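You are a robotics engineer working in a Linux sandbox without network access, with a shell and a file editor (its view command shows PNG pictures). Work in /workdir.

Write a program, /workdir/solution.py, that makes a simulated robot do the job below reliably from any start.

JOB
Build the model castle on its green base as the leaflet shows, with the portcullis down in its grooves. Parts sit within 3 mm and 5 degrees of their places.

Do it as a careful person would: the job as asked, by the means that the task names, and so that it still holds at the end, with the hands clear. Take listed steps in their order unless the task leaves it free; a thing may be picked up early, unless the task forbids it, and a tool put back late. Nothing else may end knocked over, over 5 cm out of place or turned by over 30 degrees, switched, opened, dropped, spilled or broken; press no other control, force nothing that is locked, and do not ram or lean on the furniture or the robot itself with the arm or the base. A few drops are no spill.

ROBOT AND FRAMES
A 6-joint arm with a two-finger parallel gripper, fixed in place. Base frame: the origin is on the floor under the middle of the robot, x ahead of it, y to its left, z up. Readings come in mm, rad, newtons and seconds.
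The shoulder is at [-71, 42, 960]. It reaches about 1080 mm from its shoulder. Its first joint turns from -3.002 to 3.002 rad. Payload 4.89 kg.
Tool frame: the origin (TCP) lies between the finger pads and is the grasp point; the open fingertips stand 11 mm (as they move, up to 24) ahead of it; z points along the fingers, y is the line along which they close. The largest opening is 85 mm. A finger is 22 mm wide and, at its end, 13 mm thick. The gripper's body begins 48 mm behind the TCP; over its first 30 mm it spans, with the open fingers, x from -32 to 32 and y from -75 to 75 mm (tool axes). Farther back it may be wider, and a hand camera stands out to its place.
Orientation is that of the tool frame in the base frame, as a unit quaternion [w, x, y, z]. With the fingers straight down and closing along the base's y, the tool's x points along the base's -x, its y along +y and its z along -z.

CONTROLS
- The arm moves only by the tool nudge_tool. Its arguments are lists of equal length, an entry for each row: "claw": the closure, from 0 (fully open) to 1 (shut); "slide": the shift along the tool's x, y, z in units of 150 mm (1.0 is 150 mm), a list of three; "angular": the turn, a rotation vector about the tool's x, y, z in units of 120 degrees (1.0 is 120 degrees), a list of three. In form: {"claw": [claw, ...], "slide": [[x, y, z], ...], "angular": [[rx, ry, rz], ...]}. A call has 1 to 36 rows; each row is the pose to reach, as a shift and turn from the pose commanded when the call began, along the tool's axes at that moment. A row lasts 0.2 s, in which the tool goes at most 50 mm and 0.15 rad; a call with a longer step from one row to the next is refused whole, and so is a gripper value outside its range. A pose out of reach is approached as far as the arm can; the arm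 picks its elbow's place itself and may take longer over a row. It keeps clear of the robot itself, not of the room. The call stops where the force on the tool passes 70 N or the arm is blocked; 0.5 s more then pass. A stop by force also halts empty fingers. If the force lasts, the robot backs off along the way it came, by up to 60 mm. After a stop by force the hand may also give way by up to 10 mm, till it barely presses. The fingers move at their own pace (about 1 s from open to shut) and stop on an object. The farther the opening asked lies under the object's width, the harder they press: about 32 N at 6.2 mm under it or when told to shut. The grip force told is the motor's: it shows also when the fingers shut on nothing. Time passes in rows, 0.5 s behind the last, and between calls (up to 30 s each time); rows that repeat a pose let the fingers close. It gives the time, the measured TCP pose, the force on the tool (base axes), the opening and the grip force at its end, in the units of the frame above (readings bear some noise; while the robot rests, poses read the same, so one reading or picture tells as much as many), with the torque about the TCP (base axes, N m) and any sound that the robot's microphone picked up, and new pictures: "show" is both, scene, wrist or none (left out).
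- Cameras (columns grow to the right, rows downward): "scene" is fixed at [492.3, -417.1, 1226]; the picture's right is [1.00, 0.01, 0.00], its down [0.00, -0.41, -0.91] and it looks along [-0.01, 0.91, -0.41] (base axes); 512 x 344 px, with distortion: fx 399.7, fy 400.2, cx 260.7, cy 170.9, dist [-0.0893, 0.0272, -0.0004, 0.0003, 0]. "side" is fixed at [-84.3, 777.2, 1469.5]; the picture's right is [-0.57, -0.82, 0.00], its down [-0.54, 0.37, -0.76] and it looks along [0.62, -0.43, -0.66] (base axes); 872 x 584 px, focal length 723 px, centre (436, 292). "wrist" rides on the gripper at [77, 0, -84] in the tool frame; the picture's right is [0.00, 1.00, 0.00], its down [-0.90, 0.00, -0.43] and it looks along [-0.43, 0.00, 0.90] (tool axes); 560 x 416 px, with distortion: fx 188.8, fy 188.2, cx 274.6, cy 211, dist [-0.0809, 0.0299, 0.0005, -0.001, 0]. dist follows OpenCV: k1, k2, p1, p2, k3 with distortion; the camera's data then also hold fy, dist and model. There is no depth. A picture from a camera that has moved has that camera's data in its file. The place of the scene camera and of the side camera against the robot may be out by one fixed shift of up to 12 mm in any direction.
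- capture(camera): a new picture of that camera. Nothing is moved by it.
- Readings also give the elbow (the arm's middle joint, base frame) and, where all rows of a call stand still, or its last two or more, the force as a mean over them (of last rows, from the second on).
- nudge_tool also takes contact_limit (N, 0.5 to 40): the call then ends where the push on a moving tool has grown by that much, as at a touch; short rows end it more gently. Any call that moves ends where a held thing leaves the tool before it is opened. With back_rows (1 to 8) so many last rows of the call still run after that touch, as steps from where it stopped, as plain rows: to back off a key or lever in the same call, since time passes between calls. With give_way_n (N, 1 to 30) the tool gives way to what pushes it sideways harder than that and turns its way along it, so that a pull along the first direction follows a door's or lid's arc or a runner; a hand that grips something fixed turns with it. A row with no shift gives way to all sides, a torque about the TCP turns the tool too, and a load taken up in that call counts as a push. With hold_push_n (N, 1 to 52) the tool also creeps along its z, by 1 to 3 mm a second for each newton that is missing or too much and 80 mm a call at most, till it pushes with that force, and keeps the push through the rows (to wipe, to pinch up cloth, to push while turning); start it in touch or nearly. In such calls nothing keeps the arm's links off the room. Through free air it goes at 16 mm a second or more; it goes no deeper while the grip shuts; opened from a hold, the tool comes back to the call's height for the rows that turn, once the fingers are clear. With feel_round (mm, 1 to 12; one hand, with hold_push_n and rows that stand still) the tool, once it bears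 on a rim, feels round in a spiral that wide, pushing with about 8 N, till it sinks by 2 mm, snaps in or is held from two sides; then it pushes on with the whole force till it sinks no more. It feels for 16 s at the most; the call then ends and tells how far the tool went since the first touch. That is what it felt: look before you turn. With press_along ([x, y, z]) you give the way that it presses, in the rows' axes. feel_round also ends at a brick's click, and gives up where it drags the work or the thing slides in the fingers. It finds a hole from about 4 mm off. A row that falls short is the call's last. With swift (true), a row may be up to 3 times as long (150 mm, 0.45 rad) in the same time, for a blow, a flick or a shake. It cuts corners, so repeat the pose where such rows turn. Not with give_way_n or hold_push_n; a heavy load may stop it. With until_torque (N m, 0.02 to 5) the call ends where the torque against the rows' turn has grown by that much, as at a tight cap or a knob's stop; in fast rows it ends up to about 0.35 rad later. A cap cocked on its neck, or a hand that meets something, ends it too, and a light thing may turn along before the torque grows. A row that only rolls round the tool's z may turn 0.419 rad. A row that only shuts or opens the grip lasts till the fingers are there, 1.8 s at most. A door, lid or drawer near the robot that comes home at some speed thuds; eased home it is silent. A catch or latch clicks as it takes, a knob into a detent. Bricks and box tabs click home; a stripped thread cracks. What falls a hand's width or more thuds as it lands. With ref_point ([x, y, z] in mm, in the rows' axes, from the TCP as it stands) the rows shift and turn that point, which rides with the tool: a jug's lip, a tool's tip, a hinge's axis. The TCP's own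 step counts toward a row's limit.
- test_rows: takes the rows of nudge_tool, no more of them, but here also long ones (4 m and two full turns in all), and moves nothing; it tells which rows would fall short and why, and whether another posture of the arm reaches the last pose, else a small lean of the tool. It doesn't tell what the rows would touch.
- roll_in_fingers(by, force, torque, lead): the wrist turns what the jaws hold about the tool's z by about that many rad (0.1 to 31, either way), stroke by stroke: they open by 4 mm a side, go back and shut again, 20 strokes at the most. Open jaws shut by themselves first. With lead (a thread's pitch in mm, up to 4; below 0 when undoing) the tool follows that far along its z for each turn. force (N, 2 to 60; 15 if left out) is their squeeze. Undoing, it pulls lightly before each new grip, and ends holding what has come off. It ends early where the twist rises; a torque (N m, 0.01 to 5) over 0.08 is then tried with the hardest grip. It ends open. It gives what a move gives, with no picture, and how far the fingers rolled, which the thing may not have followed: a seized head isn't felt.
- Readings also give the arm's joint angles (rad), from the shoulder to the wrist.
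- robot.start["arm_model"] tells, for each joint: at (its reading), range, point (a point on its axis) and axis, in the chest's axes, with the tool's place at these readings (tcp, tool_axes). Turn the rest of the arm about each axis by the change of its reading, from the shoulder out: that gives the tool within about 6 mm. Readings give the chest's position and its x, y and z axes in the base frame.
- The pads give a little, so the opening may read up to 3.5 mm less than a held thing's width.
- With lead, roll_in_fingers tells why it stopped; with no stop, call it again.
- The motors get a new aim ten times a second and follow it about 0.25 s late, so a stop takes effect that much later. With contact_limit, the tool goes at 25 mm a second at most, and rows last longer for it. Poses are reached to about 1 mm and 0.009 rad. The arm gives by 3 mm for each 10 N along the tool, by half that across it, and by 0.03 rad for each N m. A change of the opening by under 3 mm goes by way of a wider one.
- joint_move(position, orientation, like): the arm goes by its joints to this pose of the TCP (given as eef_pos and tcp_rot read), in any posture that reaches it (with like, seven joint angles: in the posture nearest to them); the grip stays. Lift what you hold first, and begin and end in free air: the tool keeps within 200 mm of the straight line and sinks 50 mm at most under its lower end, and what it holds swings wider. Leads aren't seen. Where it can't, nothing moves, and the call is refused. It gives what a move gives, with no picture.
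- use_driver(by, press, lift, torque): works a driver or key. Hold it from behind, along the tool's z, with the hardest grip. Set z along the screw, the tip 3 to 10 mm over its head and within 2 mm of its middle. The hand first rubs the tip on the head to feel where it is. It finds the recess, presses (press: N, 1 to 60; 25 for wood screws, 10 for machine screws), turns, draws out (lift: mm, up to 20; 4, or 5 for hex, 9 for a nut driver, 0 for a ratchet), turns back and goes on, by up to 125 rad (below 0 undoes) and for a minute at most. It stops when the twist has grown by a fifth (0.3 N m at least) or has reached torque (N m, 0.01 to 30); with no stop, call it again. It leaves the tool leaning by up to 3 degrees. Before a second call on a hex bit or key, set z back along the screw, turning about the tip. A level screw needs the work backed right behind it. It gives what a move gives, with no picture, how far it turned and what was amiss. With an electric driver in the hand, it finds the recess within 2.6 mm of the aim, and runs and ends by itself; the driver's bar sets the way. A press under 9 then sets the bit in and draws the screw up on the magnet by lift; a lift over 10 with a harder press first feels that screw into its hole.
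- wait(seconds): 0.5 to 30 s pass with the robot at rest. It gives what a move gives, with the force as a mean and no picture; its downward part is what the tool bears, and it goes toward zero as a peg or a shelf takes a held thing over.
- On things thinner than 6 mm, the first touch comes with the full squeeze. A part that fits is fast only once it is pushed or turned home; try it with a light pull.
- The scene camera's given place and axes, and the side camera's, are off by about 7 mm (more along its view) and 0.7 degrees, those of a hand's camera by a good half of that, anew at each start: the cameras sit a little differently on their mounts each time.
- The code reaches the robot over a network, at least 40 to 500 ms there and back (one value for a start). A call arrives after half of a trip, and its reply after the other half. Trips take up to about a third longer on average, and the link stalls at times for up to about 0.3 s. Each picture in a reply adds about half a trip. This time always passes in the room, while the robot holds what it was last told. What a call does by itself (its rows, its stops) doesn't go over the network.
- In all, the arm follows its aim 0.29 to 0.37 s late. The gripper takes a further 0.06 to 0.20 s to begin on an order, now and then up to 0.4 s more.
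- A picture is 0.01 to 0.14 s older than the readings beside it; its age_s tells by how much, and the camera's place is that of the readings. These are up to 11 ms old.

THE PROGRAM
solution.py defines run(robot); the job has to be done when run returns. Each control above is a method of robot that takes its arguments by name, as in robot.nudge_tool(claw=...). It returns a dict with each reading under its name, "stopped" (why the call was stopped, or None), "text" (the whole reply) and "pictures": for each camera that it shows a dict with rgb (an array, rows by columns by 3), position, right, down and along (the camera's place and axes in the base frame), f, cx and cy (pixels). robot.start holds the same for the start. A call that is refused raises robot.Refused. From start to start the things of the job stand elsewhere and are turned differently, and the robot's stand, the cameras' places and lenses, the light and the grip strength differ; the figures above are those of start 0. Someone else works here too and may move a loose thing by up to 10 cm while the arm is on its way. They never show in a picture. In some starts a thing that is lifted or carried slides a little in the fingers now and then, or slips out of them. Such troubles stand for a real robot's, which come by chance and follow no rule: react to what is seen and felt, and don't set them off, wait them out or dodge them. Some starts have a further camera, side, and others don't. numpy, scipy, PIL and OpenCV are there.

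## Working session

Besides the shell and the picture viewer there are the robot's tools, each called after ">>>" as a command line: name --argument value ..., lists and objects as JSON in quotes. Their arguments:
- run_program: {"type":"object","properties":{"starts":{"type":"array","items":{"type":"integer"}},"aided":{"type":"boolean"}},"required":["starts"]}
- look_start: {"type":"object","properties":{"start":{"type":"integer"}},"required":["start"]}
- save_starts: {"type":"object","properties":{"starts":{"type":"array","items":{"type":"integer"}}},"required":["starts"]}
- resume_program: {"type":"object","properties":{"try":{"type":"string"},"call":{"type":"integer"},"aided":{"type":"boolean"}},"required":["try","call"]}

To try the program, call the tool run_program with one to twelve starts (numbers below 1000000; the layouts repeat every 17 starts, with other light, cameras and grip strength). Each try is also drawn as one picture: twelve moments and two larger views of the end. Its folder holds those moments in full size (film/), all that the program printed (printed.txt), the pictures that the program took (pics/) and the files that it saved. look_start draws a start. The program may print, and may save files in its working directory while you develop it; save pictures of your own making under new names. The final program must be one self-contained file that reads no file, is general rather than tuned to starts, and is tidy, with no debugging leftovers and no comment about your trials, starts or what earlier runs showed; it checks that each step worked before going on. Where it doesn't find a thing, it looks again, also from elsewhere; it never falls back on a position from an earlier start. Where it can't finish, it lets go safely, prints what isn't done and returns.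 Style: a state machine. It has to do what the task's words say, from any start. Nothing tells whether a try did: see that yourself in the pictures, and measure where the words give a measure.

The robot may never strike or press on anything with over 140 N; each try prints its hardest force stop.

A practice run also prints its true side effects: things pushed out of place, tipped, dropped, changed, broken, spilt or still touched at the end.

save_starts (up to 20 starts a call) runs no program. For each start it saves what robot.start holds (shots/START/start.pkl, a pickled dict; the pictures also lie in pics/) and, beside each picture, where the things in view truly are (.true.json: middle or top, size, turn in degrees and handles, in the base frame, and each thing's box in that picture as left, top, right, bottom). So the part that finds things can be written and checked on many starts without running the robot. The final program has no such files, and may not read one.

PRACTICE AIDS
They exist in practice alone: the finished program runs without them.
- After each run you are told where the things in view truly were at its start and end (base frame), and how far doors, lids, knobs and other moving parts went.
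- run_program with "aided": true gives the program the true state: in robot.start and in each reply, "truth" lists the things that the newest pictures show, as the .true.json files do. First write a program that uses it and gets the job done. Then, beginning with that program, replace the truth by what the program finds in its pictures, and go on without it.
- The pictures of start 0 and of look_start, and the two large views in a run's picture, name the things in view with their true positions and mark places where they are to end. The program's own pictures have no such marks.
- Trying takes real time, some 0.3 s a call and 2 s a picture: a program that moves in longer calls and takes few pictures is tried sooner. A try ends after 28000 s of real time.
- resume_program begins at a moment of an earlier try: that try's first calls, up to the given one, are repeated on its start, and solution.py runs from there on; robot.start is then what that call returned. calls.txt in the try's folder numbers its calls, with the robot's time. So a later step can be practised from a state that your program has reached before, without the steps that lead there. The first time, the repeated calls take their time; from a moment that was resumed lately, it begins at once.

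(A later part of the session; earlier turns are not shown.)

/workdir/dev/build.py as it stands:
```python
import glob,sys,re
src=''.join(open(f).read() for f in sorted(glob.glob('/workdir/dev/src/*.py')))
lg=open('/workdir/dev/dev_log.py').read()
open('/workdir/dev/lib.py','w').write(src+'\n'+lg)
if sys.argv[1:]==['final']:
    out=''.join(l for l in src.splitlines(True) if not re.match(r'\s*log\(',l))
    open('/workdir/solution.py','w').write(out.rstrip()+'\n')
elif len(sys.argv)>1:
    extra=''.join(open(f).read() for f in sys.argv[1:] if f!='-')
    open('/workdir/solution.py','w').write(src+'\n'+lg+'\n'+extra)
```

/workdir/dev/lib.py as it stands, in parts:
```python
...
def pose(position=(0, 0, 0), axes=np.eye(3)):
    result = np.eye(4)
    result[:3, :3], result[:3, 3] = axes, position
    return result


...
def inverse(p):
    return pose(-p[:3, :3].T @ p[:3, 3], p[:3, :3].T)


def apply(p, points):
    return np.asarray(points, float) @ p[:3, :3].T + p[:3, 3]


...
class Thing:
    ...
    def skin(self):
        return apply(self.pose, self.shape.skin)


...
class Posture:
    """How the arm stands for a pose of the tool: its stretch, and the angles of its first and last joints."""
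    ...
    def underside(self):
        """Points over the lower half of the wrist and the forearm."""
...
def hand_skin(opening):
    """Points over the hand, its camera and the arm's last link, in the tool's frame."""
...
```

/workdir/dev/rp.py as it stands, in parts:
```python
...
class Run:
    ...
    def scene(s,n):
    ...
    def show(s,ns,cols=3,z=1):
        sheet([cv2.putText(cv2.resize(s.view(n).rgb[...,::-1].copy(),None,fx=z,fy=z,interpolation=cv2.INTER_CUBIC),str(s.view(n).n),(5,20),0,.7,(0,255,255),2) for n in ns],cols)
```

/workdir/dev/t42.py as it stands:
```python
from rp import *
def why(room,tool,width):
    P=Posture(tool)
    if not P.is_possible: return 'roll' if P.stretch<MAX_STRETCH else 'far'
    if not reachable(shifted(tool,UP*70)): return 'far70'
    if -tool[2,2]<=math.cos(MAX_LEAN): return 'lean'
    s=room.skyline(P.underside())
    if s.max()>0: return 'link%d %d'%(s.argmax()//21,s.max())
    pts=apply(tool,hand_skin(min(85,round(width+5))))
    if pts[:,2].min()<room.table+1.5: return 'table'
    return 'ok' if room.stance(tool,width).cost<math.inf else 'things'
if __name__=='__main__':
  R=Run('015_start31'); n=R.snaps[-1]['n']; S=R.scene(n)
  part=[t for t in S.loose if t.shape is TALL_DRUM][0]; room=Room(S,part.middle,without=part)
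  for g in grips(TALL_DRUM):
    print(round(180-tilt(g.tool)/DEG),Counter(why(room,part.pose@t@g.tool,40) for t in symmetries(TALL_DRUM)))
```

```bash
cd /workdir/dev; cat src/70_job.py; cat dev_log.py; cat stress2.py; cat stress3.py
```

```text
# ---------------------------------------------------------------- the job

class State(Enum):
    LOCATE = "find the base"
    CALIBRATE = "calibrate the hand camera on the base"
    SURVEY = "find the parts"
    PLAN = "choose the next part"
    SEARCH = "find a missing part"
    APPROACH = "go to the part"
    GRASP = "pick the part up"
    LIFT = "lift the part"
    CARRY = "carry the part to its place"
    SEAT = "seat the part"
    RELEASE = "let go of the part"
    SET_DOWN = "set the part down for a new grip"
    INSPECT = "check the castle"
    GIVE_UP = "give up"
    DONE = "done"


TOUCH = 4.5  # the growth of force that ends a guarded move
MAX_VISITS = 9  # of one state for one part
# Views of the base for calibration: where in its frame, and the hand's yaw, pitch and roll in degrees.
CALIBRATION_VIEWS = [((0, -20, 110), 60, 20, 0), ((-20, -20, 125), 30, 0, 0), ((-20, 20, 110), -30, 0, 0),
                     ((0, 0, 110), -90, 0, 22), ((0, 30, 125), -90, 0, 0), ((0, 0, 110), -90, 0, -22),
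                     ((20, 20, 110), -150, 0, 0), ((20, -20, 125), 150, 0, 0)]
SURVEY_VIEWS = [((x, 0, 170), 180) for x in range(390, -400, -85)] + [((x, 190, 170), 0) for x in range(-500, 280, 85)]


def facing_out(place, height, turn=0.0):
    """The tool's pose over a place, with its camera looking away from the robot but for turn."""
    return within_reach(downward(place + UP * height, math.atan2(*(FIRST_AXIS - place)[1::-1]) + turn))


class Builder:
    """The state machine: each state is a method that does its step, checks it, and returns the next state."""

    def __init__(self, robot):
        self.robot, self.arm = robot, Arm(robot)
        self.camera = Camera(self.arm)
        self.visits, self.trouble = Counter(), None
        self.base = self.scene = self.slot = self.errand = self.load = None
        self.place = self.turn = None  # the stance at the slot, and which of its like turns the part has there
        self.last_seen = None  # where a part went missing

    def run(self):
        state = State.LOCATE
        while state is not State.DONE:
            log(f"[{self.robot.n}] {self.arm.reply['time']:.0f}s", state.name, self.slot and self.slot.shape.name, state=self)
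            self.visits[state, self.slot] += 1
            if self.visits[state, self.slot] > MAX_VISITS and state is not State.PLAN:
                state = self.fail(f"I could not {state.value}")
            try:
                state = getattr(self, state.name.lower())()
            except self.robot.Refused as refusal:
                state = State.DONE if state is State.GIVE_UP else self.fail(f"a move was refused: {refusal}")

    def fail(self, trouble):
        self.trouble = trouble
        return State.GIVE_UP

    def attempt(self, state):
        """How often this state has been entered for the present part before."""
        return self.visits[state, self.slot] - 1

    # -------- getting about

    def travel(self, goal):
        """Goes up, over everything, and to the goal or above it; returns a picture from where it got to."""
        arm, span = self.arm, max(self.arm.opening, FULL_OPENING * (1 - self.arm.claw))
        body = np.vstack([hand_skin(round(span))[::2], [(0, y, tip_ahead(span)) for y in np.linspace(-span / 2, span / 2, 7)]])
        if self.load:
            body = np.vstack([body, apply(self.load.in_hand, self.load.shape.skin[::3])])
            way, options = plan_way(self.scene, arm.pose, goal, body, 22, 25, inland=80), {"contact_limit": TOUCH}
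        else:
            way, options = plan_way(self.scene, arm.pose, goal, body, 88, 16), {}
        if way[0][2, 3] > arm.pose[2, 3] + 4 and \
                not arm.move(shifted(arm.pose, UP * min(70, way[0][2, 3] - arm.pose[2, 3])), way[0], stride=25, **options):
            return self.camera.look()
        return self.camera.look(*way[1:], stride=32, **options)

    def rise(self, height):
        return self.arm.move(within_reach(shifted(self.arm.pose, UP * height)), stride=20)

    def let_go(self, opening):
        """Opens the fingers and draws them up clear of the part, which it returns."""
        arm, part, self.load = self.arm, self.load.part, None
        arm.set_opening(opening)
        arm.move(shifted(arm.pose, UP * (part.corners[:, 2].max() + 6 - apply(arm.pose, hand_skin(opening))[:, 2].min())), stride=14)
        return part

    # -------- finding out where things are

    def locate(self):
        """Finds the base in the fixed cameras' pictures and then from above, else by sweeping the hand camera."""
        fixed = [View(self.robot.capture(camera=name)["pictures"][name]) for name in self.robot.start["pictures"] if name != "wrist"]
        guess, _ = find_base(fixed, (450, 150, TABLE_GUESS), 600, 5)
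        sweep = [FIRST_AXIS * LEVEL + [520 * math.cos(a), 520 * math.sin(a), TABLE_GUESS] for a in np.arange(60, -61, -24) * DEG]
        for place, height in [(guess[:3, 3], 260)] + [(place, 330) for place in sweep]:
            self.arm.move(shifted(self.arm.pose, UP * max(0, TABLE_GUESS + height - self.arm.pose[2, 3])))
            found, match = find_base([self.camera.look(facing_out(place, height))], place, 150, 2.5)
            log("  base", found[:3, 3].round(), round(heading(found) / DEG), round(match, 2))
            if match > 0.72:
                self.base = Thing(BASE, found)
                return State.CALIBRATE
        return State.LOCATE

    def calibrate(self):
        base, views = self.base, []
        self.camera.mount = self.camera.nominal
        for place, yaw, pitch, roll in CALIBRATION_VIEWS:
            tool = downward(apply(base.pose, place), heading(base.pose) + yaw * DEG) @ pose(axes=rotation(np.array([roll, pitch, 0]) * DEG))
            if reachable(tool):
                views.append(self.camera.look(tool))
        likeness = calibrate(self.camera, views, base)
        agreement = best_fit(base, [base.pose, base.pose @ upright(0, 0, 0, math.pi)], views, widths=(3, 2.5, 1.5, 0.9))
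        log("  calibrated", round(likeness, 2), round(agreement, 2), base.pose[:3, 3].round(1), round(heading(base.pose) / DEG, 1))
        if likeness < 0.82 or agreement < 0.7:
            return State.LOCATE
        self.camera.learn_colours(views, base)
        self.scene = Scene(base)
        return State.SURVEY

    def survey(self):
        scene = self.scene
        tools = [within_reach(downward(apply(scene.base.pose, place), heading(scene.base.pose) + yaw * DEG)) for place, yaw in SURVEY_VIEWS]
        views = [self.camera.look(tool) for tool in tools if reachable(tool)]
        scan = Scan(scene.chart, views)
        scene.fixed += scan.leaflets()
        scene.find_missing(scan)
        scene.map_the_rest(views)
        log("  survey", len(scene.fixed), len(scene.loose), truth=self)
        return State.PLAN

    def search(self):
        """Looks for missing parts: round the place where one went missing, then over the whole table."""
        scene, attempt = self.scene, self.attempt(State.SEARCH)
        self.arm.set_opening(FULL_OPENING)
        if self.last_seen is not None:
            middle, self.last_seen = np.r_[self.last_seen[:2], scene.table], None
            chart = scene.chart_around(middle, 220, 2.0)
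            tools = [facing_out(middle + 55 * np.array([math.cos(a), math.sin(a), 0]), 160, turn * DEG)
                     for a, turn in zip(np.arange(5) * 72 * DEG, (-100, -50, 0, 50, 100))]
        else:
            chart, frame = scene.chart, scene.chart.origin @ upright(520, 180, 0)
            tools = [within_reach(downward(apply(frame, np.add(place, (-40 * (attempt % 2), 35 * (attempt % 3 - 1), 0))),
                                           heading(frame) + yaw * DEG)) for place, yaw in SURVEY_VIEWS]
        views = [self.travel(tool) for tool in tools if reachable(tool)]
        scene.review(Scan(chart, views))
        log("  search", [(s.name, scene.missing(s)) for s in FINDING_ORDER if scene.missing(s)], truth=self)
        return State.SEARCH if chart is not scene.chart and any(map(scene.missing, FINDING_ORDER)) else State.PLAN

    # -------- building

    def plan(self):
        scene = self.scene
        self.slot = next((slot for slot in scene.slots if not slot.part), None)
        if not self.slot:
            return State.INSPECT
        parts = [part for part in scene.loose if part.shape is self.slot.shape]
        if not parts or self.last_seen is not None:
            return State.SEARCH
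        self.errand = plan_errand(scene, parts, self.slot)
        log("  errand", apply(inverse(scene.base.pose), self.errand.part.pose[:3, 3]).round(), "cost", round(self.errand.cost, 1), "open", self.errand.pick.opening, "lean", round(180 - tilt(self.errand.pick.tool) / DEG), "NOTE detour" * (self.errand.rest is not None))
        if self.errand.cost < math.inf:
            return State.APPROACH
        if self.visits[State.SEARCH, self.slot] < 3:
            return self.lose(parts[0])
        return self.fail(f"there is no way to take hold of the {self.slot.shape.name}")

    def lose(self, part):
        """Notes that a part is not where it was thought to be."""
        self.scene.loose = [other for other in self.scene.loose if other is not part]
        self.last_seen, self.load = part.middle, None
        return State.SEARCH

    def follow(self, view):
        """Refits the part that is being fetched to its pictures, and keeps the grip on it; returns whether it is there."""
        part, pick, views = self.errand.part, self.errand.pick, self.errand.views
        before, others = part.pose, self.scene.others(part)
        views.append(view)
        agreement = best_fit(part, [before], views, others, freedom=ON_TABLE / 4)
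        log("  follow", round(agreement, 2), round(gap(before, part.pose), 1), round(angle_between(before, part.pose) / DEG, 1), "col", round(colour_match(part, [view], others), 2), "bare", round(bare_share(part, [view], others), 2))
        pick.tool = part.pose @ inverse(before) @ pick.tool
        return gap(before, part.pose) < 5 and agreement > 0.5 + 0.6 * bare_share(part, [view], others)

    def approach(self):
        self.arm.claw = claw_for(self.errand.pick.opening)
        view = self.travel(self.errand.pick.tool)
        moved = self.scene.moved([view])
        if moved:
            return self.lose(moved[0])
        return State.GRASP if self.follow(view) else self.lose(self.errand.part)

    def grasp(self):
        arm, part, pick = self.arm, self.errand.part, self.errand.pick
        lowest = apply(pick.tool, hand_skin(pick.opening))[:, 2].min()
        above = shifted(pick.tool, UP * (part.corners[:, 2].max() + 5 - lowest))
        arm.settle(shifted(pick.tool, UP * min(70, arm.pose[2, 3] - pick.tool[2, 3])), within=2.5)
        clear = arm.settle(above, 1.5, contact_limit=TOUCH) and arm.move(shifted(pick.tool, UP * 1.5), contact_limit=TOUCH)
        if not clear or not self.follow(self.camera.look()) or not arm.settle(pick.tool, 0.7, contact_limit=TOUCH):
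            log("  no grasp", arm.stopped, arm.miss(pick.tool).round(1))
            self.scene.blocked += [pick.tool] * bool(arm.stopped)
            self.rise(70)
            return self.lose(part)
        arm.set_opening(0)
        log("  closed", arm.opening, self.errand.width, arm.miss(pick.tool).round(1), arm.force)
        if abs(arm.opening + 1 - self.errand.width) > 3.5:
            arm.set_opening(pick.opening)
            self.rise(70)
            return self.lose(part)
        view, miss = self.camera.look(), arm.miss(pick.tool)
        part.pose = view.tool @ inverse(shifted(pick.tool, -pick.tool[:3, 0] * (pick.tool[:3, 0] @ miss) - UP * miss[2])) @ part.pose
        before = part.pose
        agreement = fit(part, [view], self.scene.others(part), ON_TABLE / 25, widths=NARROW)
        log("  gripped", round(agreement, 2), ((part.pose - before)[:3, 3] @ view.tool[:3, :3]).round(1), round(angle_between(part.pose, before) / DEG, 1))
        self.scene.loose.remove(part)
        self.load = Load(arm, part, view)
        return State.LIFT

    def check_load(self, view):
        """The state that has to follow if the held part has dropped or slid, else None."""
        if self.load.is_gone:
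            log("  dropped", self.load.shape.name, (self.load.part.middle - self.errand.part.middle).round())
            return self.lose(self.load.part)
        return None if self.load.track(view, self.scene.things) else State.SET_DOWN

    def lift(self):
        view = self.camera.look(shifted(self.arm.pose, UP * 20), contact_limit=TOUCH)
        return self.check_load(view) or (State.CARRY if self.errand.rest is None else State.SET_DOWN)

    def look_at_castle(self, views):
        """Refits the castle, and the parts that are to bear the next; returns whether it is about where it was."""
        scene, load = self.scene, [self.load.part] if self.load else []
        before = scene.base.pose
        agreement = scene.refit_castle(views, load, freedom=ON_TABLE / 5)
        log("  castle", round(agreement, 2), (scene.base.pose - before)[:2, 3].round(1), round(wrap(heading(scene.base.pose) - heading(before)) / DEG, 1))
        if agreement < 0.5:
            scene.move_castle(find_base(views, before[:3, 3], 130, 2)[0])
            scene.refit_castle(views, load, widths=(3, 2.5, 1.5, 0.9))
        return gap(before, scene.base.pose) < 4

    def tool_at(self, height, aside=0.0):
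        """The tool's pose that has the held part this high over its seat, and aside by this share of the slot's via."""
        shift = UP * height + self.scene.base.pose[:3, :3] @ self.slot.via * aside
        return shifted(self.scene.place_of(self.slot), shift) @ self.turn @ self.load.grip.tool

    def carry(self):
        scene, slot, load = self.scene, self.slot, self.load
        place = scene.place_of(slot)
        self.place = Room(scene, place[:3, 3]).best_stance(place, slot.shape, load.grip, scene.base.pose[:3, :3] @ slot.via)
        if self.place.cost == math.inf:
            log("  NOTE no room")
            return State.SET_DOWN
        self.turn = inverse(place) @ self.place.tool @ load.in_hand
        goal = self.tool_at(slot.depth + 30, 1)
        view = self.travel(goal)
        if mishap := self.check_load(view):
            return mishap
        if gap(view.tool, within_reach(goal)) > 15:
            log("  NOTE carry stopped", gap(view.tool, goal))
            self.rise(20)
            return State.CARRY
        return State.SEAT if self.look_at_castle([view]) else State.CARRY

    def seat(self):
        """Brings the part just over its peg, looks again, and tries there and in a ring round it till the part sinks in."""
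        arm, slot, attempt = self.arm, self.slot, self.attempt(State.SEAT)
        foot, over = self.load.in_hand[:3, 3], slot.depth + 7
        arm.settle(self.tool_at(-arm.miss(self.tool_at(0), foot)[2], 1), 1.5, foot)
        clear = arm.move(self.tool_at(over + 2, 1), contact_limit=TOUCH) and arm.settle(self.tool_at(over, 0.5), 1.2, foot, contact_limit=TOUCH)
        log("  NOTE blocked" * (not clear), quiet=clear)
        view = self.camera.look()
        if mishap := self.check_load(view):
            return mishap
        if self.look_at_castle([view]) and clear and arm.settle(self.tool_at(over), 1.2, self.load.in_hand[:3, 3], contact_limit=TOUCH):
            ring = [(1.3 + 1.2 * (attempt % 2)) * np.array([math.cos(a), math.sin(a), 0]) for a in np.arange(6) * 120.0 * DEG + np.repeat([0, 60 * DEG], 3)]
            for aim in [np.zeros(3), *ring]:
                arm.settle(shifted(self.tool_at(slot.depth + 1.8), aim), 0.45, self.load.in_hand[:3, 3], contact_limit=TOUCH)
                log("  over", (-arm.miss(self.tool_at(0), self.load.in_hand[:3, 3]) @ self.scene.base.pose[:3, :3]).round(1), arm.stopped and "STOP")
                if self.press() and not self.load.is_gone:
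                    return State.RELEASE
                if self.load.is_gone:
                    return self.lose(self.load.part)
        self.rise(25)
        return State.SET_DOWN if attempt % 2 else State.CARRY

    def press(self):
        """Lowers the part till it is home, easing it where it binds; returns whether it got there."""
        arm, slot, foot, binds = self.arm, self.slot, self.load.in_hand[:3, 3], 0
        while binds < 5:
            miss = arm.miss(self.tool_at(-3), foot)
            aside = 0.12 * arm.force * LEVEL if binds else 0.5 * miss * LEVEL * (miss[2] > 3 - slot.depth)
            free = arm.move(shifted(arm.pose, aside + UP * max(miss[2], -12)), stride=4, contact_limit=TOUCH + binds) \
                and arm.force[2] < TOUCH + binds
            *off, height = -arm.miss(self.tool_at(0), foot)
            log("  press", (-arm.miss(self.tool_at(0), foot) @ self.scene.base.pose[:3, :3]).round(1), (arm.force @ self.scene.base.pose[:3, :3]).round(1), "free" if free else "stop")
            if not free and height > slot.depth - 1.2:
                return False
            if math.hypot(*off) > 4.5:
                break
            if height < (0.5 if free else slot.slack if binds else 1.2):
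                return True
            binds += not free
        arm.move(shifted(arm.pose, UP * (slot.depth + 2 - height)), stride=5)
        return False

    def release(self):
        """Lets go, and measures the part from two sides."""
        arm, scene, slot = self.arm, self.scene, self.slot
        slot.part = self.let_go(self.place.opening)
        slot.part.pose = scene.place_of(slot) @ self.turn
        views = [self.camera.look(shifted(arm.pose, UP * 25), stride=25)]
        aside = arm.pose[:3, 1] * math.copysign(1, arm.pose[:3, 1] @ (slot.part.middle - scene.base.pose[:3, 3]))
        views.append(self.travel(shifted(arm.pose, 50 * aside - 65 * unit(arm.pose[:3, 0] * LEVEL))))
        self.look_at_castle(views)
        log(" ", truth=self)
        return State.PLAN if scene.is_seated(slot, views) else State.INSPECT

    def set_down(self):
        """Puts the held part on the table, or back in its holder, and has it found again there."""
        arm, load, rest = self.arm, self.load, self.errand.rest
        stance, place = plan_set_down(self.scene, load, np.eye(4) if rest is None else rest, urgent=rest is None)
        if stance.cost == math.inf:
            return self.fail(f"there is no room to set the {load.shape.name} down")
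        log("  set down at", apply(inverse(self.scene.base.pose), stance.tool[:3, 3]).round(), round(stance.cost, 1))
        if gap(load.part.pose, place) > 8 or angle_between(arm.pose, stance.tool) > 25 * DEG:
            view = self.travel(stance.tool)
            if self.check_load(view) is State.SEARCH:
                return State.SEARCH
        goal = place @ load.grip.tool
        arm.settle(shifted(goal, UP * max(-arm.miss(goal)[2], 3)), 1.0, contact_limit=TOUCH)
        touched = not arm.move(shifted(goal, -UP * 16), stride=6, contact_limit=TOUCH)
        log("  set down", touched, arm.miss(goal).round(1))
        if load.is_gone:
            return self.lose(load.part)
        if not touched or arm.miss(goal)[2] < -18:
            self.rise(25)
            return State.SET_DOWN
        part = self.let_go(stance.opening)
        part.pose = place
        self.scene.loose.append(part)
        self.last_seen = part.middle
        return State.SEARCH

    def inspect(self):
        """Measures the castle from all round. A part that is not in its place counts as loose again."""
        scene = self.scene
        self.arm.set_opening(FULL_OPENING)
        views = [self.travel(facing_out(apply(scene.base.pose, (x, y, 0)), 175, turn * DEG))
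                 for x, y, turn in ((-40, 20, -120), (-30, -40, -40), (0, -70, 0), (30, -40, 40), (40, 20, 120))]
        self.look_at_castle(views)
        for slot in scene.uncovered():
            if not scene.is_seated(slot, views):
                scene.loose.append(slot.part)
                self.last_seen, slot.part = slot.part.middle, None
        if not all(slot.part for slot in scene.slots):
            return State.PLAN
        self.arm.move(facing_out(scene.base.pose[:3, 3], 300))
        print("The castle is built.")
        return State.DONE

    def give_up(self):
        """Lowers a held part till it rests, lets go, backs off, and tells what is not done."""
        if self.load:
            self.set_down()
        if self.load:
            self.arm.move(shifted(self.arm.pose, UP * (self.scene.table - 2 - self.load.part.corners[:, 2].min())), contact_limit=TOUCH)
            self.let_go(min(FULL_OPENING, round(self.load.width + 12)))
        self.rise(max(0, TABLE_GUESS + 280 - self.arm.pose[2, 3]))
        slots = self.scene.slots if self.scene else castle_plan()
        print(f"Stopped, since {self.trouble}. Not built in:", ", ".join(slot.shape.name for slot in slots if not slot.part))
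        return State.DONE


def run(robot):
    Builder(robot).run()
import pickle, traceback, time as _time
np.set_printoptions(suppress=True, linewidth=200)
_OUT=[]
def truth_errors(job):
    tr=job.robot.truth; out=[]; sc=job.scene
    if not tr: return ''
    for t in tr:
        c=np.array(t['centre']); things=[p for p in sc.things if p.shape.name.split()[-1] in t['name'] and p.shape not in (ROOF,)]
        if not things: continue
        p=min(things,key=lambda p:np.linalg.norm(p.middle-c)); d=(c-p.middle)@sc.base.pose[:3,:3]
        if np.linalg.norm(d)>2.2 or t.get('tilt',0)>3: out.append(f"{t['name']} {d.round()} tilt {t.get('tilt')}")
    return 'TRUTH '+'; '.join(out) if out else ''
_SNAP=[]
def snap(job,name):
    sc,cam=job.scene,job.camera; T=lambda t:t and (t.shape.name,t.pose.copy())
    d=dict(n=job.robot.n,state=name,mount=cam.mount,white=cam.white,bare=cam.bare,held=job.load and job.load.in_hand)
    if sc:
        d.update(origin=sc.chart.origin,base=sc.base.pose,built=[T(s.part) for s in sc.slots],loose=[T(t) for t in sc.loose],fixed=[T(t) for t in sc.fixed],
                 slot=job.slot and sc.slots.index(job.slot),part=job.errand and T(job.errand.part),pick=job.errand and job.errand.pick.tool,width=job.errand and job.errand.width)
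        if name=='PLAN' and not any('clutter' in x for x in _SNAP): d.update(clutter=sc.clutter.astype(np.uint8),top=sc.table_top.copy())
    _SNAP.append(d)
def log(*a, quiet=False, state=None, truth=None):
    if not _OUT: _OUT.extend([open('out.txt','w'),open('all.txt','w')])
    if state is not None: snap(state,a[1])
    if truth is not None: a=a+(truth_errors(truth),)
    for f in _OUT[quiet:]: print(*a, file=f, flush=True)
class Spy:
    def __init__(s, robot):
        s.r=robot; s.start=robot.start; s.Refused=robot.Refused; s.n=0; s.truth=robot.start.get('truth'); s.calls=[('start',{},s.strip(robot.start))]
    def strip(s,r):
        r=dict(r); r['pictures']={k:{a:b for a,b in v.items() if a!='rgb'} for k,v in (r.get('pictures') or {}).items()}; return r
    def __getattr__(s, name):
        def call(**kw):
            r=getattr(s.r,name)(**kw); s.n+=1; s.calls.append((name,kw,s.strip(r)))
            if r.get('truth'): s.truth=r['truth']
            return r
        return call
def run(robot):
    spy=Spy(robot); t0=_time.process_time()
    try: Builder(spy).run()
    except Exception: log(traceback.format_exc())
    finally:
        log('cpu',round(_time.process_time()-t0),'calls',spy.n); pickle.dump((spy.calls,_SNAP),open('calls.pkl','wb'))
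import random
_B=Builder
class Builder(_B):
    """practice only: lets parts fall on the way, and skips a slot that fails"""
    P=0.4
    def travel(self,goal):
        if not hasattr(self,'rng'): self.rng=random.Random(int(abs(self.base.pose[0,3])*1000)); self.seen=set()
        arm=self.arm
        if self.load and self.slot not in self.seen and self.visits[State.CARRY,self.slot] and self.slot.shape is not PORTCULLIS:
            self.seen.add(self.slot)
            if self.rng.random()<self.P:
                body=np.vstack([hand_skin(round(arm.opening))[::2],apply(self.load.in_hand,self.load.shape.skin[::3])])
                way=plan_way(self.scene,arm.pose,goal,body,22,25)
                ok=[i for i,p in enumerate(way) if (clearance(BASE.table,apply(inverse(self.base.pose)@p@self.load.in_hand,self.load.shape.corners)*LEVEL+UP*5).min()>ONBASE)]
                k=next((i for i in range(len(way)) if i not in ok),len(way))
                k=int(k*self.rng.random()**1.3)
                arm.move(*way[:k+1],stride=32,contact_limit=TOUCH)
                p=self.load.part; log('  STRESS drop',p.shape.name,'from',apply(inverse(self.base.pose),p.pose[:3,3]).round())
                arm.claw=claw_for(arm.opening+8); step=self.rng.choice([0,4,8])*unit(np.array([self.rng.gauss(0,1),self.rng.gauss(0,1),0]))
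                arm.send([shifted(arm.pose,step*i) for i in (1,2,3)]); arm.set_opening(0)
                return self.camera.look()
        return _B.travel(self,goal)
    def search(self):
        nxt=_B.search(self)
        for p in self.scene.loose:
            if tilt(p.pose)>.2: log('  STRESS lying',p.shape.name,p.pose[2,:3].round(1),apply(inverse(self.base.pose),p.middle).round())
        return nxt
    def run(self):
        state = State.LOCATE
        while state is not State.DONE:
            log(f"[{self.robot.n}] {self.arm.reply['time']:.0f}s", state.name, self.slot and self.slot.shape.name, state=self)
            self.visits[state, self.slot] += 1
            if self.visits[state, self.slot] > (6 if state is State.SEARCH else MAX_VISITS) and state is not State.PLAN:
                state = self.fail(f"I could not {state.value}")
            if state is State.GIVE_UP and self.slot:
                log('  STRESS FAIL',self.slot.shape.name,self.trouble)
                if self.load: self.set_down()
                if not self.load:
                    gone=[self.slot]
                    for s in self.scene.slots:
                        if any(o in gone for o in s.on): gone.append(s)
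                    for s in gone: s.part=Thing(s.shape,upright(0,-2000,0)); s.skipped=True
                    self.last_seen=None; state=State.PLAN; continue
            if state is State.INSPECT and not self.slot: return
            state = getattr(self, state.name.lower())()
ONBASE=15
import random
_B=Builder
class Builder(_B):
    """practice only: lets parts fall over the base, and skips a slot that fails"""
    P=0.5
    def travel(self,goal):
        if not hasattr(self,'rng'): self.rng=random.Random(int(abs(self.base.pose[0,3])*1000)); self.seen=set()
        arm=self.arm
        if self.load and self.slot not in self.seen and self.visits[State.CARRY,self.slot] and self.slot.shape is not PORTCULLIS:
            self.seen.add(self.slot)
            if self.rng.random()<self.P:
                body=np.vstack([hand_skin(round(arm.opening))[::2],apply(self.load.in_hand,self.load.shape.skin[::3])])
                way=plan_way(self.scene,arm.pose,goal,body,22,25)
                ok=[i for i,p in enumerate(way) if (clearance(BASE.table,apply(inverse(self.base.pose)@p@self.load.in_hand,[self.load.shape.middle])*LEVEL+UP*5).min()<0)]
                k=ok[int(len(ok)*self.rng.random()**2*0.8)]
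                arm.move(*way[:k+1],stride=32,contact_limit=TOUCH)
                p=self.load.part; log('  STRESS drop',p.shape.name,'from',apply(inverse(self.base.pose),p.pose[:3,3]).round())
                arm.claw=claw_for(arm.opening+8); step=self.rng.choice([0,4])*unit(np.array([self.rng.gauss(0,1),self.rng.gauss(0,1),0]))
                arm.send([shifted(arm.pose,step*i) for i in (1,2,3)]); arm.set_opening(0)
                return self.camera.look()
        return _B.travel(self,goal)
    def search(self):
        nxt=_B.search(self)
        for p in self.scene.loose:
            if tilt(p.pose)>.2 or p.corners[:,2].min()>self.scene.table+5: log('  STRESS lying',p.shape.name,p.pose[2,:3].round(1),apply(inverse(self.base.pose),p.middle).round())
        return nxt
    def run(self):
        state = State.LOCATE
        while state is not State.DONE:
            log(f"[{self.robot.n}] {self.arm.reply['time']:.0f}s", state.name, self.slot and self.slot.shape.name, state=self)
            self.visits[state, self.slot] += 1
            if self.visits[state, self.slot] > (5 if state is State.SEARCH else MAX_VISITS) and state is not State.PLAN or (state is State.SEARCH and self.last_seen is None):
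                state = self.fail(f"I could not {state.value}")
            if state is State.GIVE_UP:
                log('  STRESS FAIL',self.slot and self.slot.shape.name,self.trouble); return
            if state is State.INSPECT and not self.slot: return
            state = getattr(self, state.name.lower())()
```

```bash
cd /workdir/dev; python3 build.py - && cat t44.py && cat rp.py && cat sm.py && grep -n "" /workdir/runs/019_start206/out.txt | tail -60
```

```text
from t42 import *
R=Run(sys.argv[1])
for n in range(int(sys.argv[2]),int(sys.argv[3])):
    c=R.calls[n]; r=c[2]; w,x,y,z=r['tcp_rot']; tool=pose(r['eef_pos'],Rotation.from_quat([x,y,z,w]).as_matrix())
    S=R.scene(n); pts=hand_skin(round(r['grip_width']))
    cl=[(clearance(L.shape.table,apply(inverse(L.pose)@tool,pts)),L.shape.name) for L in S.things]; cl,nm=min(cl,key=lambda c:c[0].min())
    print(n,np.round(r['eef_pos'],1),round(180-tilt(tool)/DEG),round(r['grip_width']),np.round(np.array(r['ft_force'])@tool[:3,:3],1),np.round(np.array(r['wrist_torque'])@tool[:3,:3],2),bool(r['stopped']),nm,round(cl.min(),1),pts[cl.argmin()].round(),len(c[1].get('claw',[])))
from dbg import *
import lib,sys,os
from PIL import Image
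lib._OUT.extend([sys.stdout,open('/tmp/allx.txt','w')])
SH={x.name:x for x in vars(lib).values() if isinstance(x,Shape)}
class Run:
    def __init__(s,name):
        s.dir=sorted(glob.glob(f'/workdir/runs/{name}'))[-1];d=pickle.load(open(s.dir+'/calls.pkl','rb'))
        s.calls,s.snaps=d if isinstance(d,tuple) else (d,[])
        s.files={};k=0;fs=sorted(glob.glob(s.dir+'/pics/*_wrist.png'),key=lambda f:int(f.split('/')[-1].split('_')[0]))
        s.pics=[i for i,c in enumerate(s.calls) if 'wrist' in c[2]['pictures']]
        assert len(fs)==len(s.pics),(len(fs),len(s.pics))
        s.files=dict(zip(s.pics,fs));s.cam=mkcam(s.reply(0))
        if s.snaps: x=s.snaps[-1];s.cam.mount,s.cam.white,s.cam.bare=x['mount'],x['white'],x['bare']
    def reply(s,n):
        r=dict(s.calls[n][2])
        if n in s.files: r['pictures']={'wrist':dict(r['pictures']['wrist'],rgb=np.array(Image.open(s.files[n]).convert('RGB')))}
        return r
    def view(s,n):
        n=max(i for i in s.pics if i<=n);r=s.reply(n);v=s.cam.view(r);v.rgb=r['pictures']['wrist']['rgb'];v.n=n;return v
    def snap(s,n): return [x for x in s.snaps if x['n']<=n][-1]
    def scene(s,n):
        x=s.snap(n);T=lambda t:t and Thing(SH[t[0]],t[1].copy())
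        S=Scene(Thing(BASE,x['origin']@upright(520,180,0)));S.base.pose=x['base'].copy()
        for sl,t in zip(S.slots,x['built']): sl.part=T(t)
        S.loose=[T(t) for t in x['loose']];S.fixed=[T(t) for t in x['fixed']]
        c=[y for y in s.snaps if 'clutter' in y]
        if c: S.clutter,S.table_top=c[0]['clutter'].astype(np.float32),c[0]['top']
        S.part=T(x['part']);S.held=x['held'];S.slot=x['slot'] is not None and S.slots[x['slot']]
        S.loose=[S.part if S.part and np.allclose(t.pose,S.part.pose) else t for t in S.loose]
        return S
    def show(s,ns,cols=3,z=1):
        sheet([cv2.putText(cv2.resize(s.view(n).rgb[...,::-1].copy(),None,fx=z,fy=z,interpolation=cv2.INTER_CUBIC),str(s.view(n).n),(5,20),0,.7,(0,255,255),2) for n in ns],cols)
"""summarise runs: python3 sm.py 011"""
import sys,glob,re
fl=lambda l:[float(x) for x in re.findall(r'-?\d+\.\d*',l)]
for d in sorted(glob.glob(f'/workdir/runs/{sys.argv[1]}*')):
    L=open(d+'/out.txt').read().splitlines();print('==',d.split('/')[-1],L[-1],'|',open(d+'/printed.txt').read().strip()[:90])
    cur='';overs=0;out=[];prev=''
    for l in L:
        if l.startswith('['):
            m=l.split();cur=m[0]+' '+' '.join(m[2:])
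            if m[2]=='SEARCH': out.append(cur)
            if m[2]=='RELEASE' and overs>2: out.append(f'{cur}: {overs} tries')
            if m[2]=='RELEASE' or m[2]=='PLAN': overs=0
            continue
        w=l.split()
        if not w: continue
        bad=False
        if w[0]=='over': overs+=1
        if w[0]=='follow': bad=float(w[1])<.6 or float(w[2])>2.5
        if w[0]=='gripped': bad=float(w[1])<.6 or max(map(abs,fl(l)[1:]))>1.6
        if w[0]=='castle': bad=float(w[1])<.65 or max(map(abs,fl(l)[1:]))>2
        if w[0]=='in': bad=float(w[2])<.55 or max(map(abs,fl(l)[1:7]))>2.5
        if w[0]=='placed': bad=fl(l)[0]<.6 or max(map(abs,fl(l)[1:]))>2
        if w[0]=='final': bad=fl(l)[0]<.55 or fl(l)[1]>2 or fl(l)[2]>3
        pass
        if w[0] in('dropped','no','Traceback','File','SLID','confirm') or 'NOTE' in l or 'Error' in l or 'TRUTH' in l or 'STOP' in l: bad=True
        if bad: out.append(f'{cur}: {" ".join(l.split())}')
        prev=l
    n=int(sys.argv[2]) if len(sys.argv)>2 else 14
    for o in out[:n]: print('  ',o[:200])
    if len(out)>n: print('   ...',len(out)-n,'more')
205:  no grasp stopped in row 1: the force on the tool changed by as much as was asked; the commanded pose now lies on the row's line, as far along as the tool got [ 0.6 -1.4 -3.4]
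206:[280] 664s SEARCH long wall
207:  confirm long wall 180 476 [(0, 591), (0, 591), (180, 476), (180, 476), (90, 98), (90, -125)]
208:  search [] 
209:[287] 680s PLAN long wall
210:  errand [ 32. 277.   0.] cost 12.0 open 23 lean 0 
211:[287] 680s APPROACH long wall
212:  follow 0.7 0.6 0.2 col 0.94 bare 0.0
213:[288] 695s GRASP long wall
214:  follow 0.78 0.3 0.0 col 0.84 bare 0.0
215:  closed 13.8 14 [ 0.1 -0.3  0.1] [0.5 0.2 0.1]
216:  gripped 0.86 [ 0.1  0.2 -0. ] 0.3
217:[296] 706s LIFT long wall
218:  in hand 0.85 [ 0.1 -0.2 -0.1] [ 0.2  0.3 -0. ] 37.1 like 0.96 0.24
219:[297] 708s CARRY long wall
220:  STRESS drop long wall from [-3. 88. 95.]
221:  dropped long wall [-160. -122.   94.]
222:[301] 725s SEARCH long wall
223:  confirm long wall 90 639 [(90, 639), (90, 387), (0, 79), (0, 79), (180, 67), (180, 67)]
224:  search [] TRUTH long castle wall [0. 0. 0.] tilt 90
225:  STRESS lying long wall [0. 1. 0.] [ 10. 124.   7.]
226:[307] 741s PLAN long wall
227:  errand [ 14. 103.   7.] cost 57.1 open 51 lean 38 NOTE detour
228:[307] 741s APPROACH long wall
229:  follow 0.86 0.6 0.2 col 0.82 bare 0.0
230:[308] 758s GRASP long wall
231:  no grasp stopped in row 2: the force on the tool changed by as much as was asked; the commanded pose now lies on the row's line, as far along as the tool got [  0.9  -0.4 -29. ]
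232:[311] 764s SEARCH long wall
233:  confirm long wall 90 719 [(90, 719), (90, 395), (0, 129), (0, 129), (180, 41), (180, 41)]
234:  search [] TRUTH long castle wall [0. 0. 0.] tilt 90
235:  STRESS lying long wall [0. 1. 0.] [ 10. 124.   7.]
236:[318] 784s PLAN long wall
237:  errand [ 14. 103.   7.] cost 61.1 open 51 lean 38 NOTE detour
238:[318] 784s APPROACH long wall
239:  follow 0.87 0.6 0.1 col 0.82 bare 0.0
240:[319] 802s GRASP long wall
241:  no grasp stopped in row 2: the force on the tool changed by as much as was asked; the commanded pose now lies on the row's line, as far along as the tool got [  0.6  -0.8 -29. ]
242:[322] 808s SEARCH long wall
243:  confirm long wall 90 729 [(90, 729), (90, 412), (0, 122), (0, 122), (180, 49), (180, 49)]
244:  search [] TRUTH long castle wall [0. 0. 0.] tilt 90
245:  STRESS lying long wall [0. 1. 0.] [ 10. 124.   7.]
246:[329] 828s PLAN long wall
247:  errand [ 14. 104.   7.] cost 65.1 open 51 lean 38 NOTE detour
248:[329] 828s APPROACH long wall
249:  follow 0.86 0.4 0.1 col 0.82 bare 0.0
250:[330] 846s GRASP long wall
251:  no grasp stopped in row 2: the force on the tool changed by as much as was asked; the commanded pose now lies on the row's line, as far along as the tool got [ -0.3  -1.7 -27.9]
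252:[333] 852s SEARCH long wall
253:  confirm long wall 90 725 [(90, 725), (90, 404), (0, 123), (0, 123), (180, 53), (180, 53)]
254:  search [] TRUTH long castle wall [-0.  0.  0.] tilt 90
255:  STRESS lying long wall [0. 1. 0.] [ 10. 124.   7.]
256:[340] 872s PLAN long wall
257:  errand [ 14. 103.   7.] cost 69.1 open 51 lean 38 NOTE detour
258:[340] 872s APPROACH long wall
259:  follow 0.86 0.6 0.1 col 0.81 bare 0.0
260:[341] 890s GRASP long wall
261:  no grasp stopped in row 2: the force on the tool changed by as much as was asked; the commanded pose now lies on the row's line, as far along as the tool got [ -0.2   0.4 -28.5]
262:[344] 895s SEARCH long wall
263:  STRESS FAIL long wall I could not find a missing part
264:cpu 204 calls 344
```

```bash
cd /workdir/dev; python3 t44.py 019_start206 306 313; cat > t61.py <<'E'
from rp import *
R=Run('019_start206')
R.show([306,308,312,313,314,315],3,1)
E
python3 t61.py; ls /workdir/runs/019_start206/film
```

```text
306 [522.7 323.4 901.6] 0 85 [-0.6 -0.9 -0. ] [-0.01 -0.02 -0.01] False keep 55.7 [  0. -56.  11.] 8
307 [586.  305.6 897.3] 0 85 [ 0.5  0.4 -0.1] [ 0.01 -0.02 -0.  ] False keep 51.3 [ 6. 46. 11.] 8
308 [658.7 353.7 844.4] 38 51 [-1.  -0.1 -0.2] [0.01 0.   0.02] False tall drum 20.6 [11. 38. 18.] 8
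309 [658.4 353.8 836.2] 38 51 [ 0.2  0.3 -0.4] [ 0.04  0.   -0.01] False tall drum 20.4 [11. 38. 18.] 1
310 [656.9 353.1 794.4] 38 51 [ 1.9 -0.5  0. ] [-0.01  0.02  0.01] True tall drum 6.6 [  0.  55. -23.] 2
311 [656.9 353.2 864.6] 38 51 [ 0.2 -0.  -0.8] [0.01 0.01 0.  ] False tall drum 33.7 [11. 26. 21.] 4
312 [656.9 353.2 864.8] 38 85 [-0.7 -0.4 -0.8] [-0.04 -0.01 -0.02] False tall drum 34.8 [11. 42. 11.] 2
00_0s.png
01_23s.png
02_57s.png
03_115s.png
04_157s.png
05_206s.png
06_281s.png
07_368s.png
08_460s.png
09_576s.png
10_760s.png
11_895s.png
```

View /workdir/v/a.png

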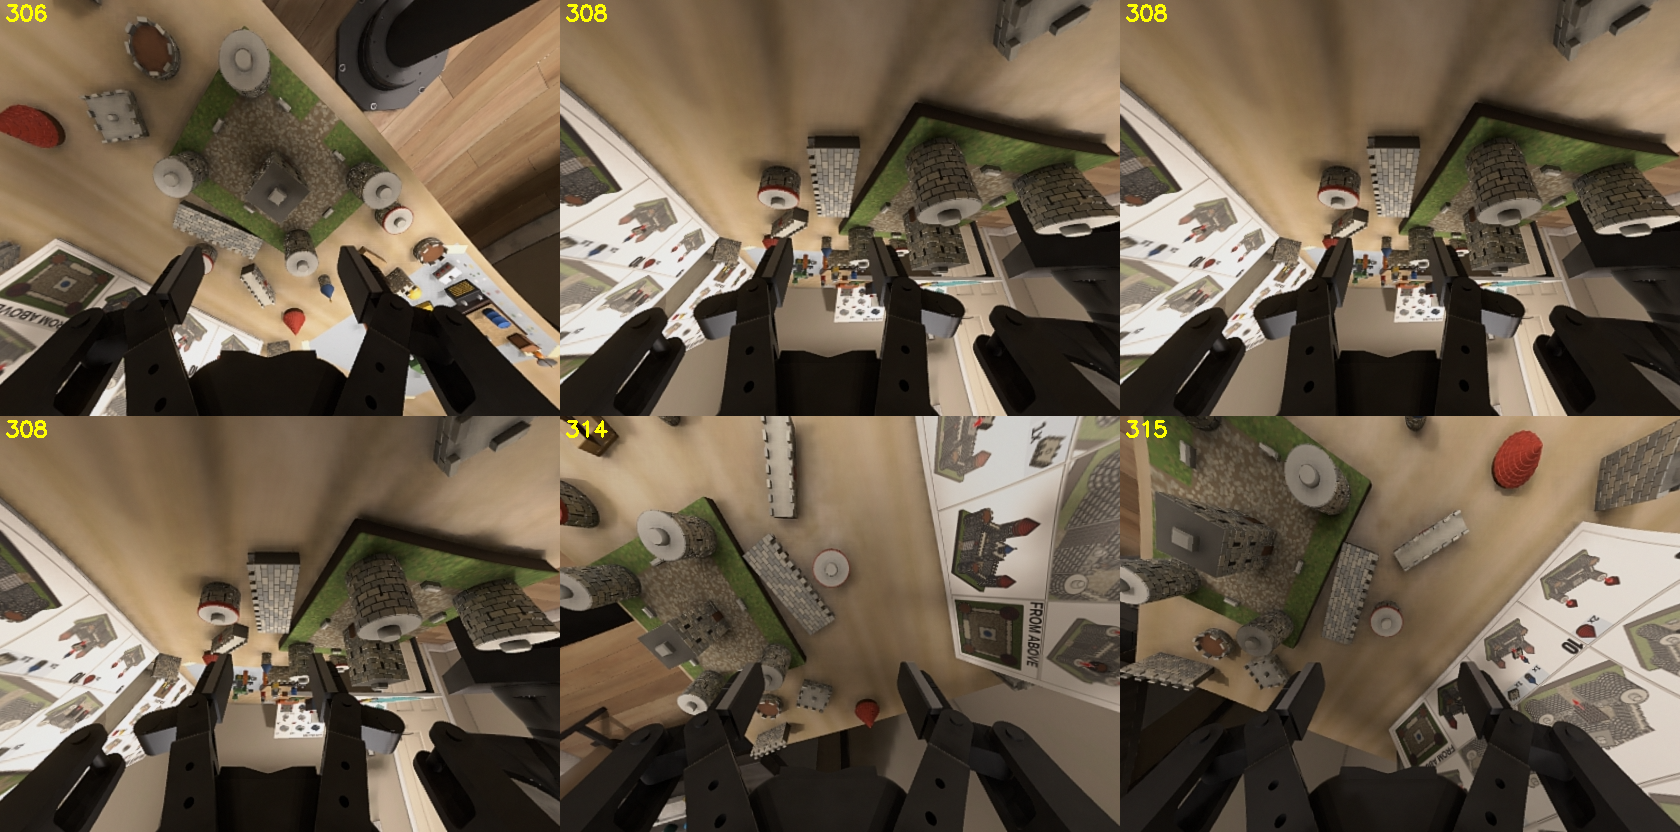

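View /workdir/runs/019_start206/film/10_760s.png

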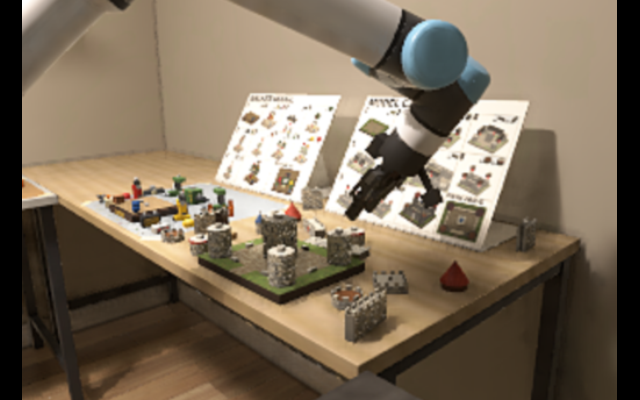

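```bash
cd /workdir/dev; cat > t61.py <<'E'
from rp import *
R=Run('019_start206')
for n in (310,321,332,343):
    r=R.calls[n][2]; w,x,y,z=r['tcp_rot']; tool=pose(r['eef_pos'],Rotation.from_quat([x,y,z,w]).as_matrix())
    S=R.scene(n); print(n,r['text'][:600])
    for t in S.things:
        p=apply(inverse(tool),t.skin); 
        d=np.linalg.norm(p[:,None]-hand_skin(51)[None],axis=2).min(1)
        if d.min()<45: print('  ',t.shape.name,round(d.min(),1),p[d.argmin()].round(), 'z',t.skin[d.argmin()][2].round())
    print(Posture(tool).underside()[:,2].min())
E
python3 t61.py
```

```text
310 time: 762.1
eef_pos: [656.9, 353.1, 794.4]
tcp_rot: [-0.087, 0.909, -0.261, -0.313]
ft_force: [1.5, -0.4, -1.2]
wrist_torque: [-0.02, -0.01, 0.0]
grip_width: 51.0
grasp_force: 0.0
joint angles: [0.19, 0.899, 0.0, 1.176, 1.553, 1.145, -2.508]
elbow: [384.8, 73.7, 1226.4]
joints allow a turn about the tool's z of: [5.411, -0.524]
chest position: [0.1, 0.1, 960.0]
chest axes: [[1.0, 0.0, 0.0], [0.0, 1.0, 0.0], [0.0, 0.0, 1.0]]
stopped in row 2: the force on the tool changed by as much as was asked; the commanded pose now lies on the row's line, as far along as the tool got
   base 17.3 [18. 49. 33.] z 758.0
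   tall drum 9.1 [ -1.  59. -13.] z 805.0
   short drum 23.3 [-12. -46.  43.] z 768.0
   long wall 18.5 [ 24. -20.  33.] z 754.0
929.3165429925796
321 time: 806.3
eef_pos: [657.2, 353.6, 794.4]
tcp_rot: [-0.089, 0.909, -0.261, -0.313]
ft_force: [0.7, 0.0, 0.3]
wrist_torque: [-0.03, 0.01, 0.03]
grip_width: 51.1
grasp_force: 0.1
joint angles: [0.188, 0.899, 0.0, 1.178, 1.557, 1.14, -2.51]
elbow: [385.0, 71.0, 1222.5]
joints allow a turn about the tool's z of: [5.585, -0.524]
chest position: [0.1, 0.1, 960.0]
chest axes: [[1.0, 0.0, 0.0], [0.0, 1.0, 0.0], [0.0, 0.0, 1.0]]
stopped in row 2: the force on the tool changed by as much as was asked; the commanded pose now lies on the row's line, as far along as the tool got
   base 17.6 [18. 50. 33.] z 758.0
   tall drum 9.4 [ -1.  60. -13.] z 805.0
   short drum 23.2 [-12. -45.  43.] z 768.0
   long wall 18.7 [20. 19. 36.] z 754.0
929.1642008533508
332 time: 850.1
eef_pos: [658.1, 354.3, 793.3]
tcp_rot: [-0.089, 0.908, -0.265, -0.312]
ft_force: [0.4, -0.5, 0.5]
wrist_torque: [-0.03, 0.0, 0.01]
grip_width: 51.3
grasp_force: 0.1
joint angles: [0.188, 0.899, 0.0, 1.18, 1.564, 1.138, -2.499]
elbow: [386.1, 67.4, 1225.4]
joints allow a turn about the tool's z of: [5.411, -0.524]
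chest position: [0.2, 0.1, 960.0]
chest axes: [[1.0, 0.0, -0.0001], [0.0, 1.0, 0.0], [0.0001, 0.0, 1.0]]
stopped in row 2: the force on the tool changed by as much as was asked; the commanded pose now lies on the row's line, as far along as the tool got
   base 17.6 [17. 51. 32.] z 758.0
   tall drum 10.1 [ -1.  61. -14.] z 805.0
   short drum 22.4 [-11. -47.  42.] z 767.0
   long wall 17.3 [20. 20. 35.] z 754.0
928.3493962722284
343 time: 893.7
eef_pos: [657.8, 352.3, 793.9]
tcp_rot: [-0.087, 0.908, -0.264, -0.314]
ft_force: [0.4, 0.7, -0.1]
wrist_torque: [-0.06, 0.03, 0.06]
grip_width: 51.2
grasp_force: 0.0
joint angles: [0.188, 0.901, 0.0, 1.175, 1.553, 1.143, -2.505]
elbow: [382.6, 69.6, 1222.1]
joints allow a turn about the tool's z of: [5.411, -0.524]
chest position: [0.1, 0.1, 960.0]
chest axes: [[1.0, 0.0, 0.0], [0.0, 1.0, 0.0], [0.0, 0.0, 1.0]]
stopped in row 2: the force on the tool changed by as much as was asked; the commanded pose now lies on the row's line, as far along as the tool got
   base 17.0 [17. 49. 33.] z 758.0
   tall drum 9.2 [ -2.  59. -13.] z 805.0
   short drum 23.8 [-11. -48.  43.] z 767.0
   long wall 17.8 [ 23. -20.  33.] z 754.0
928.532834328843
```

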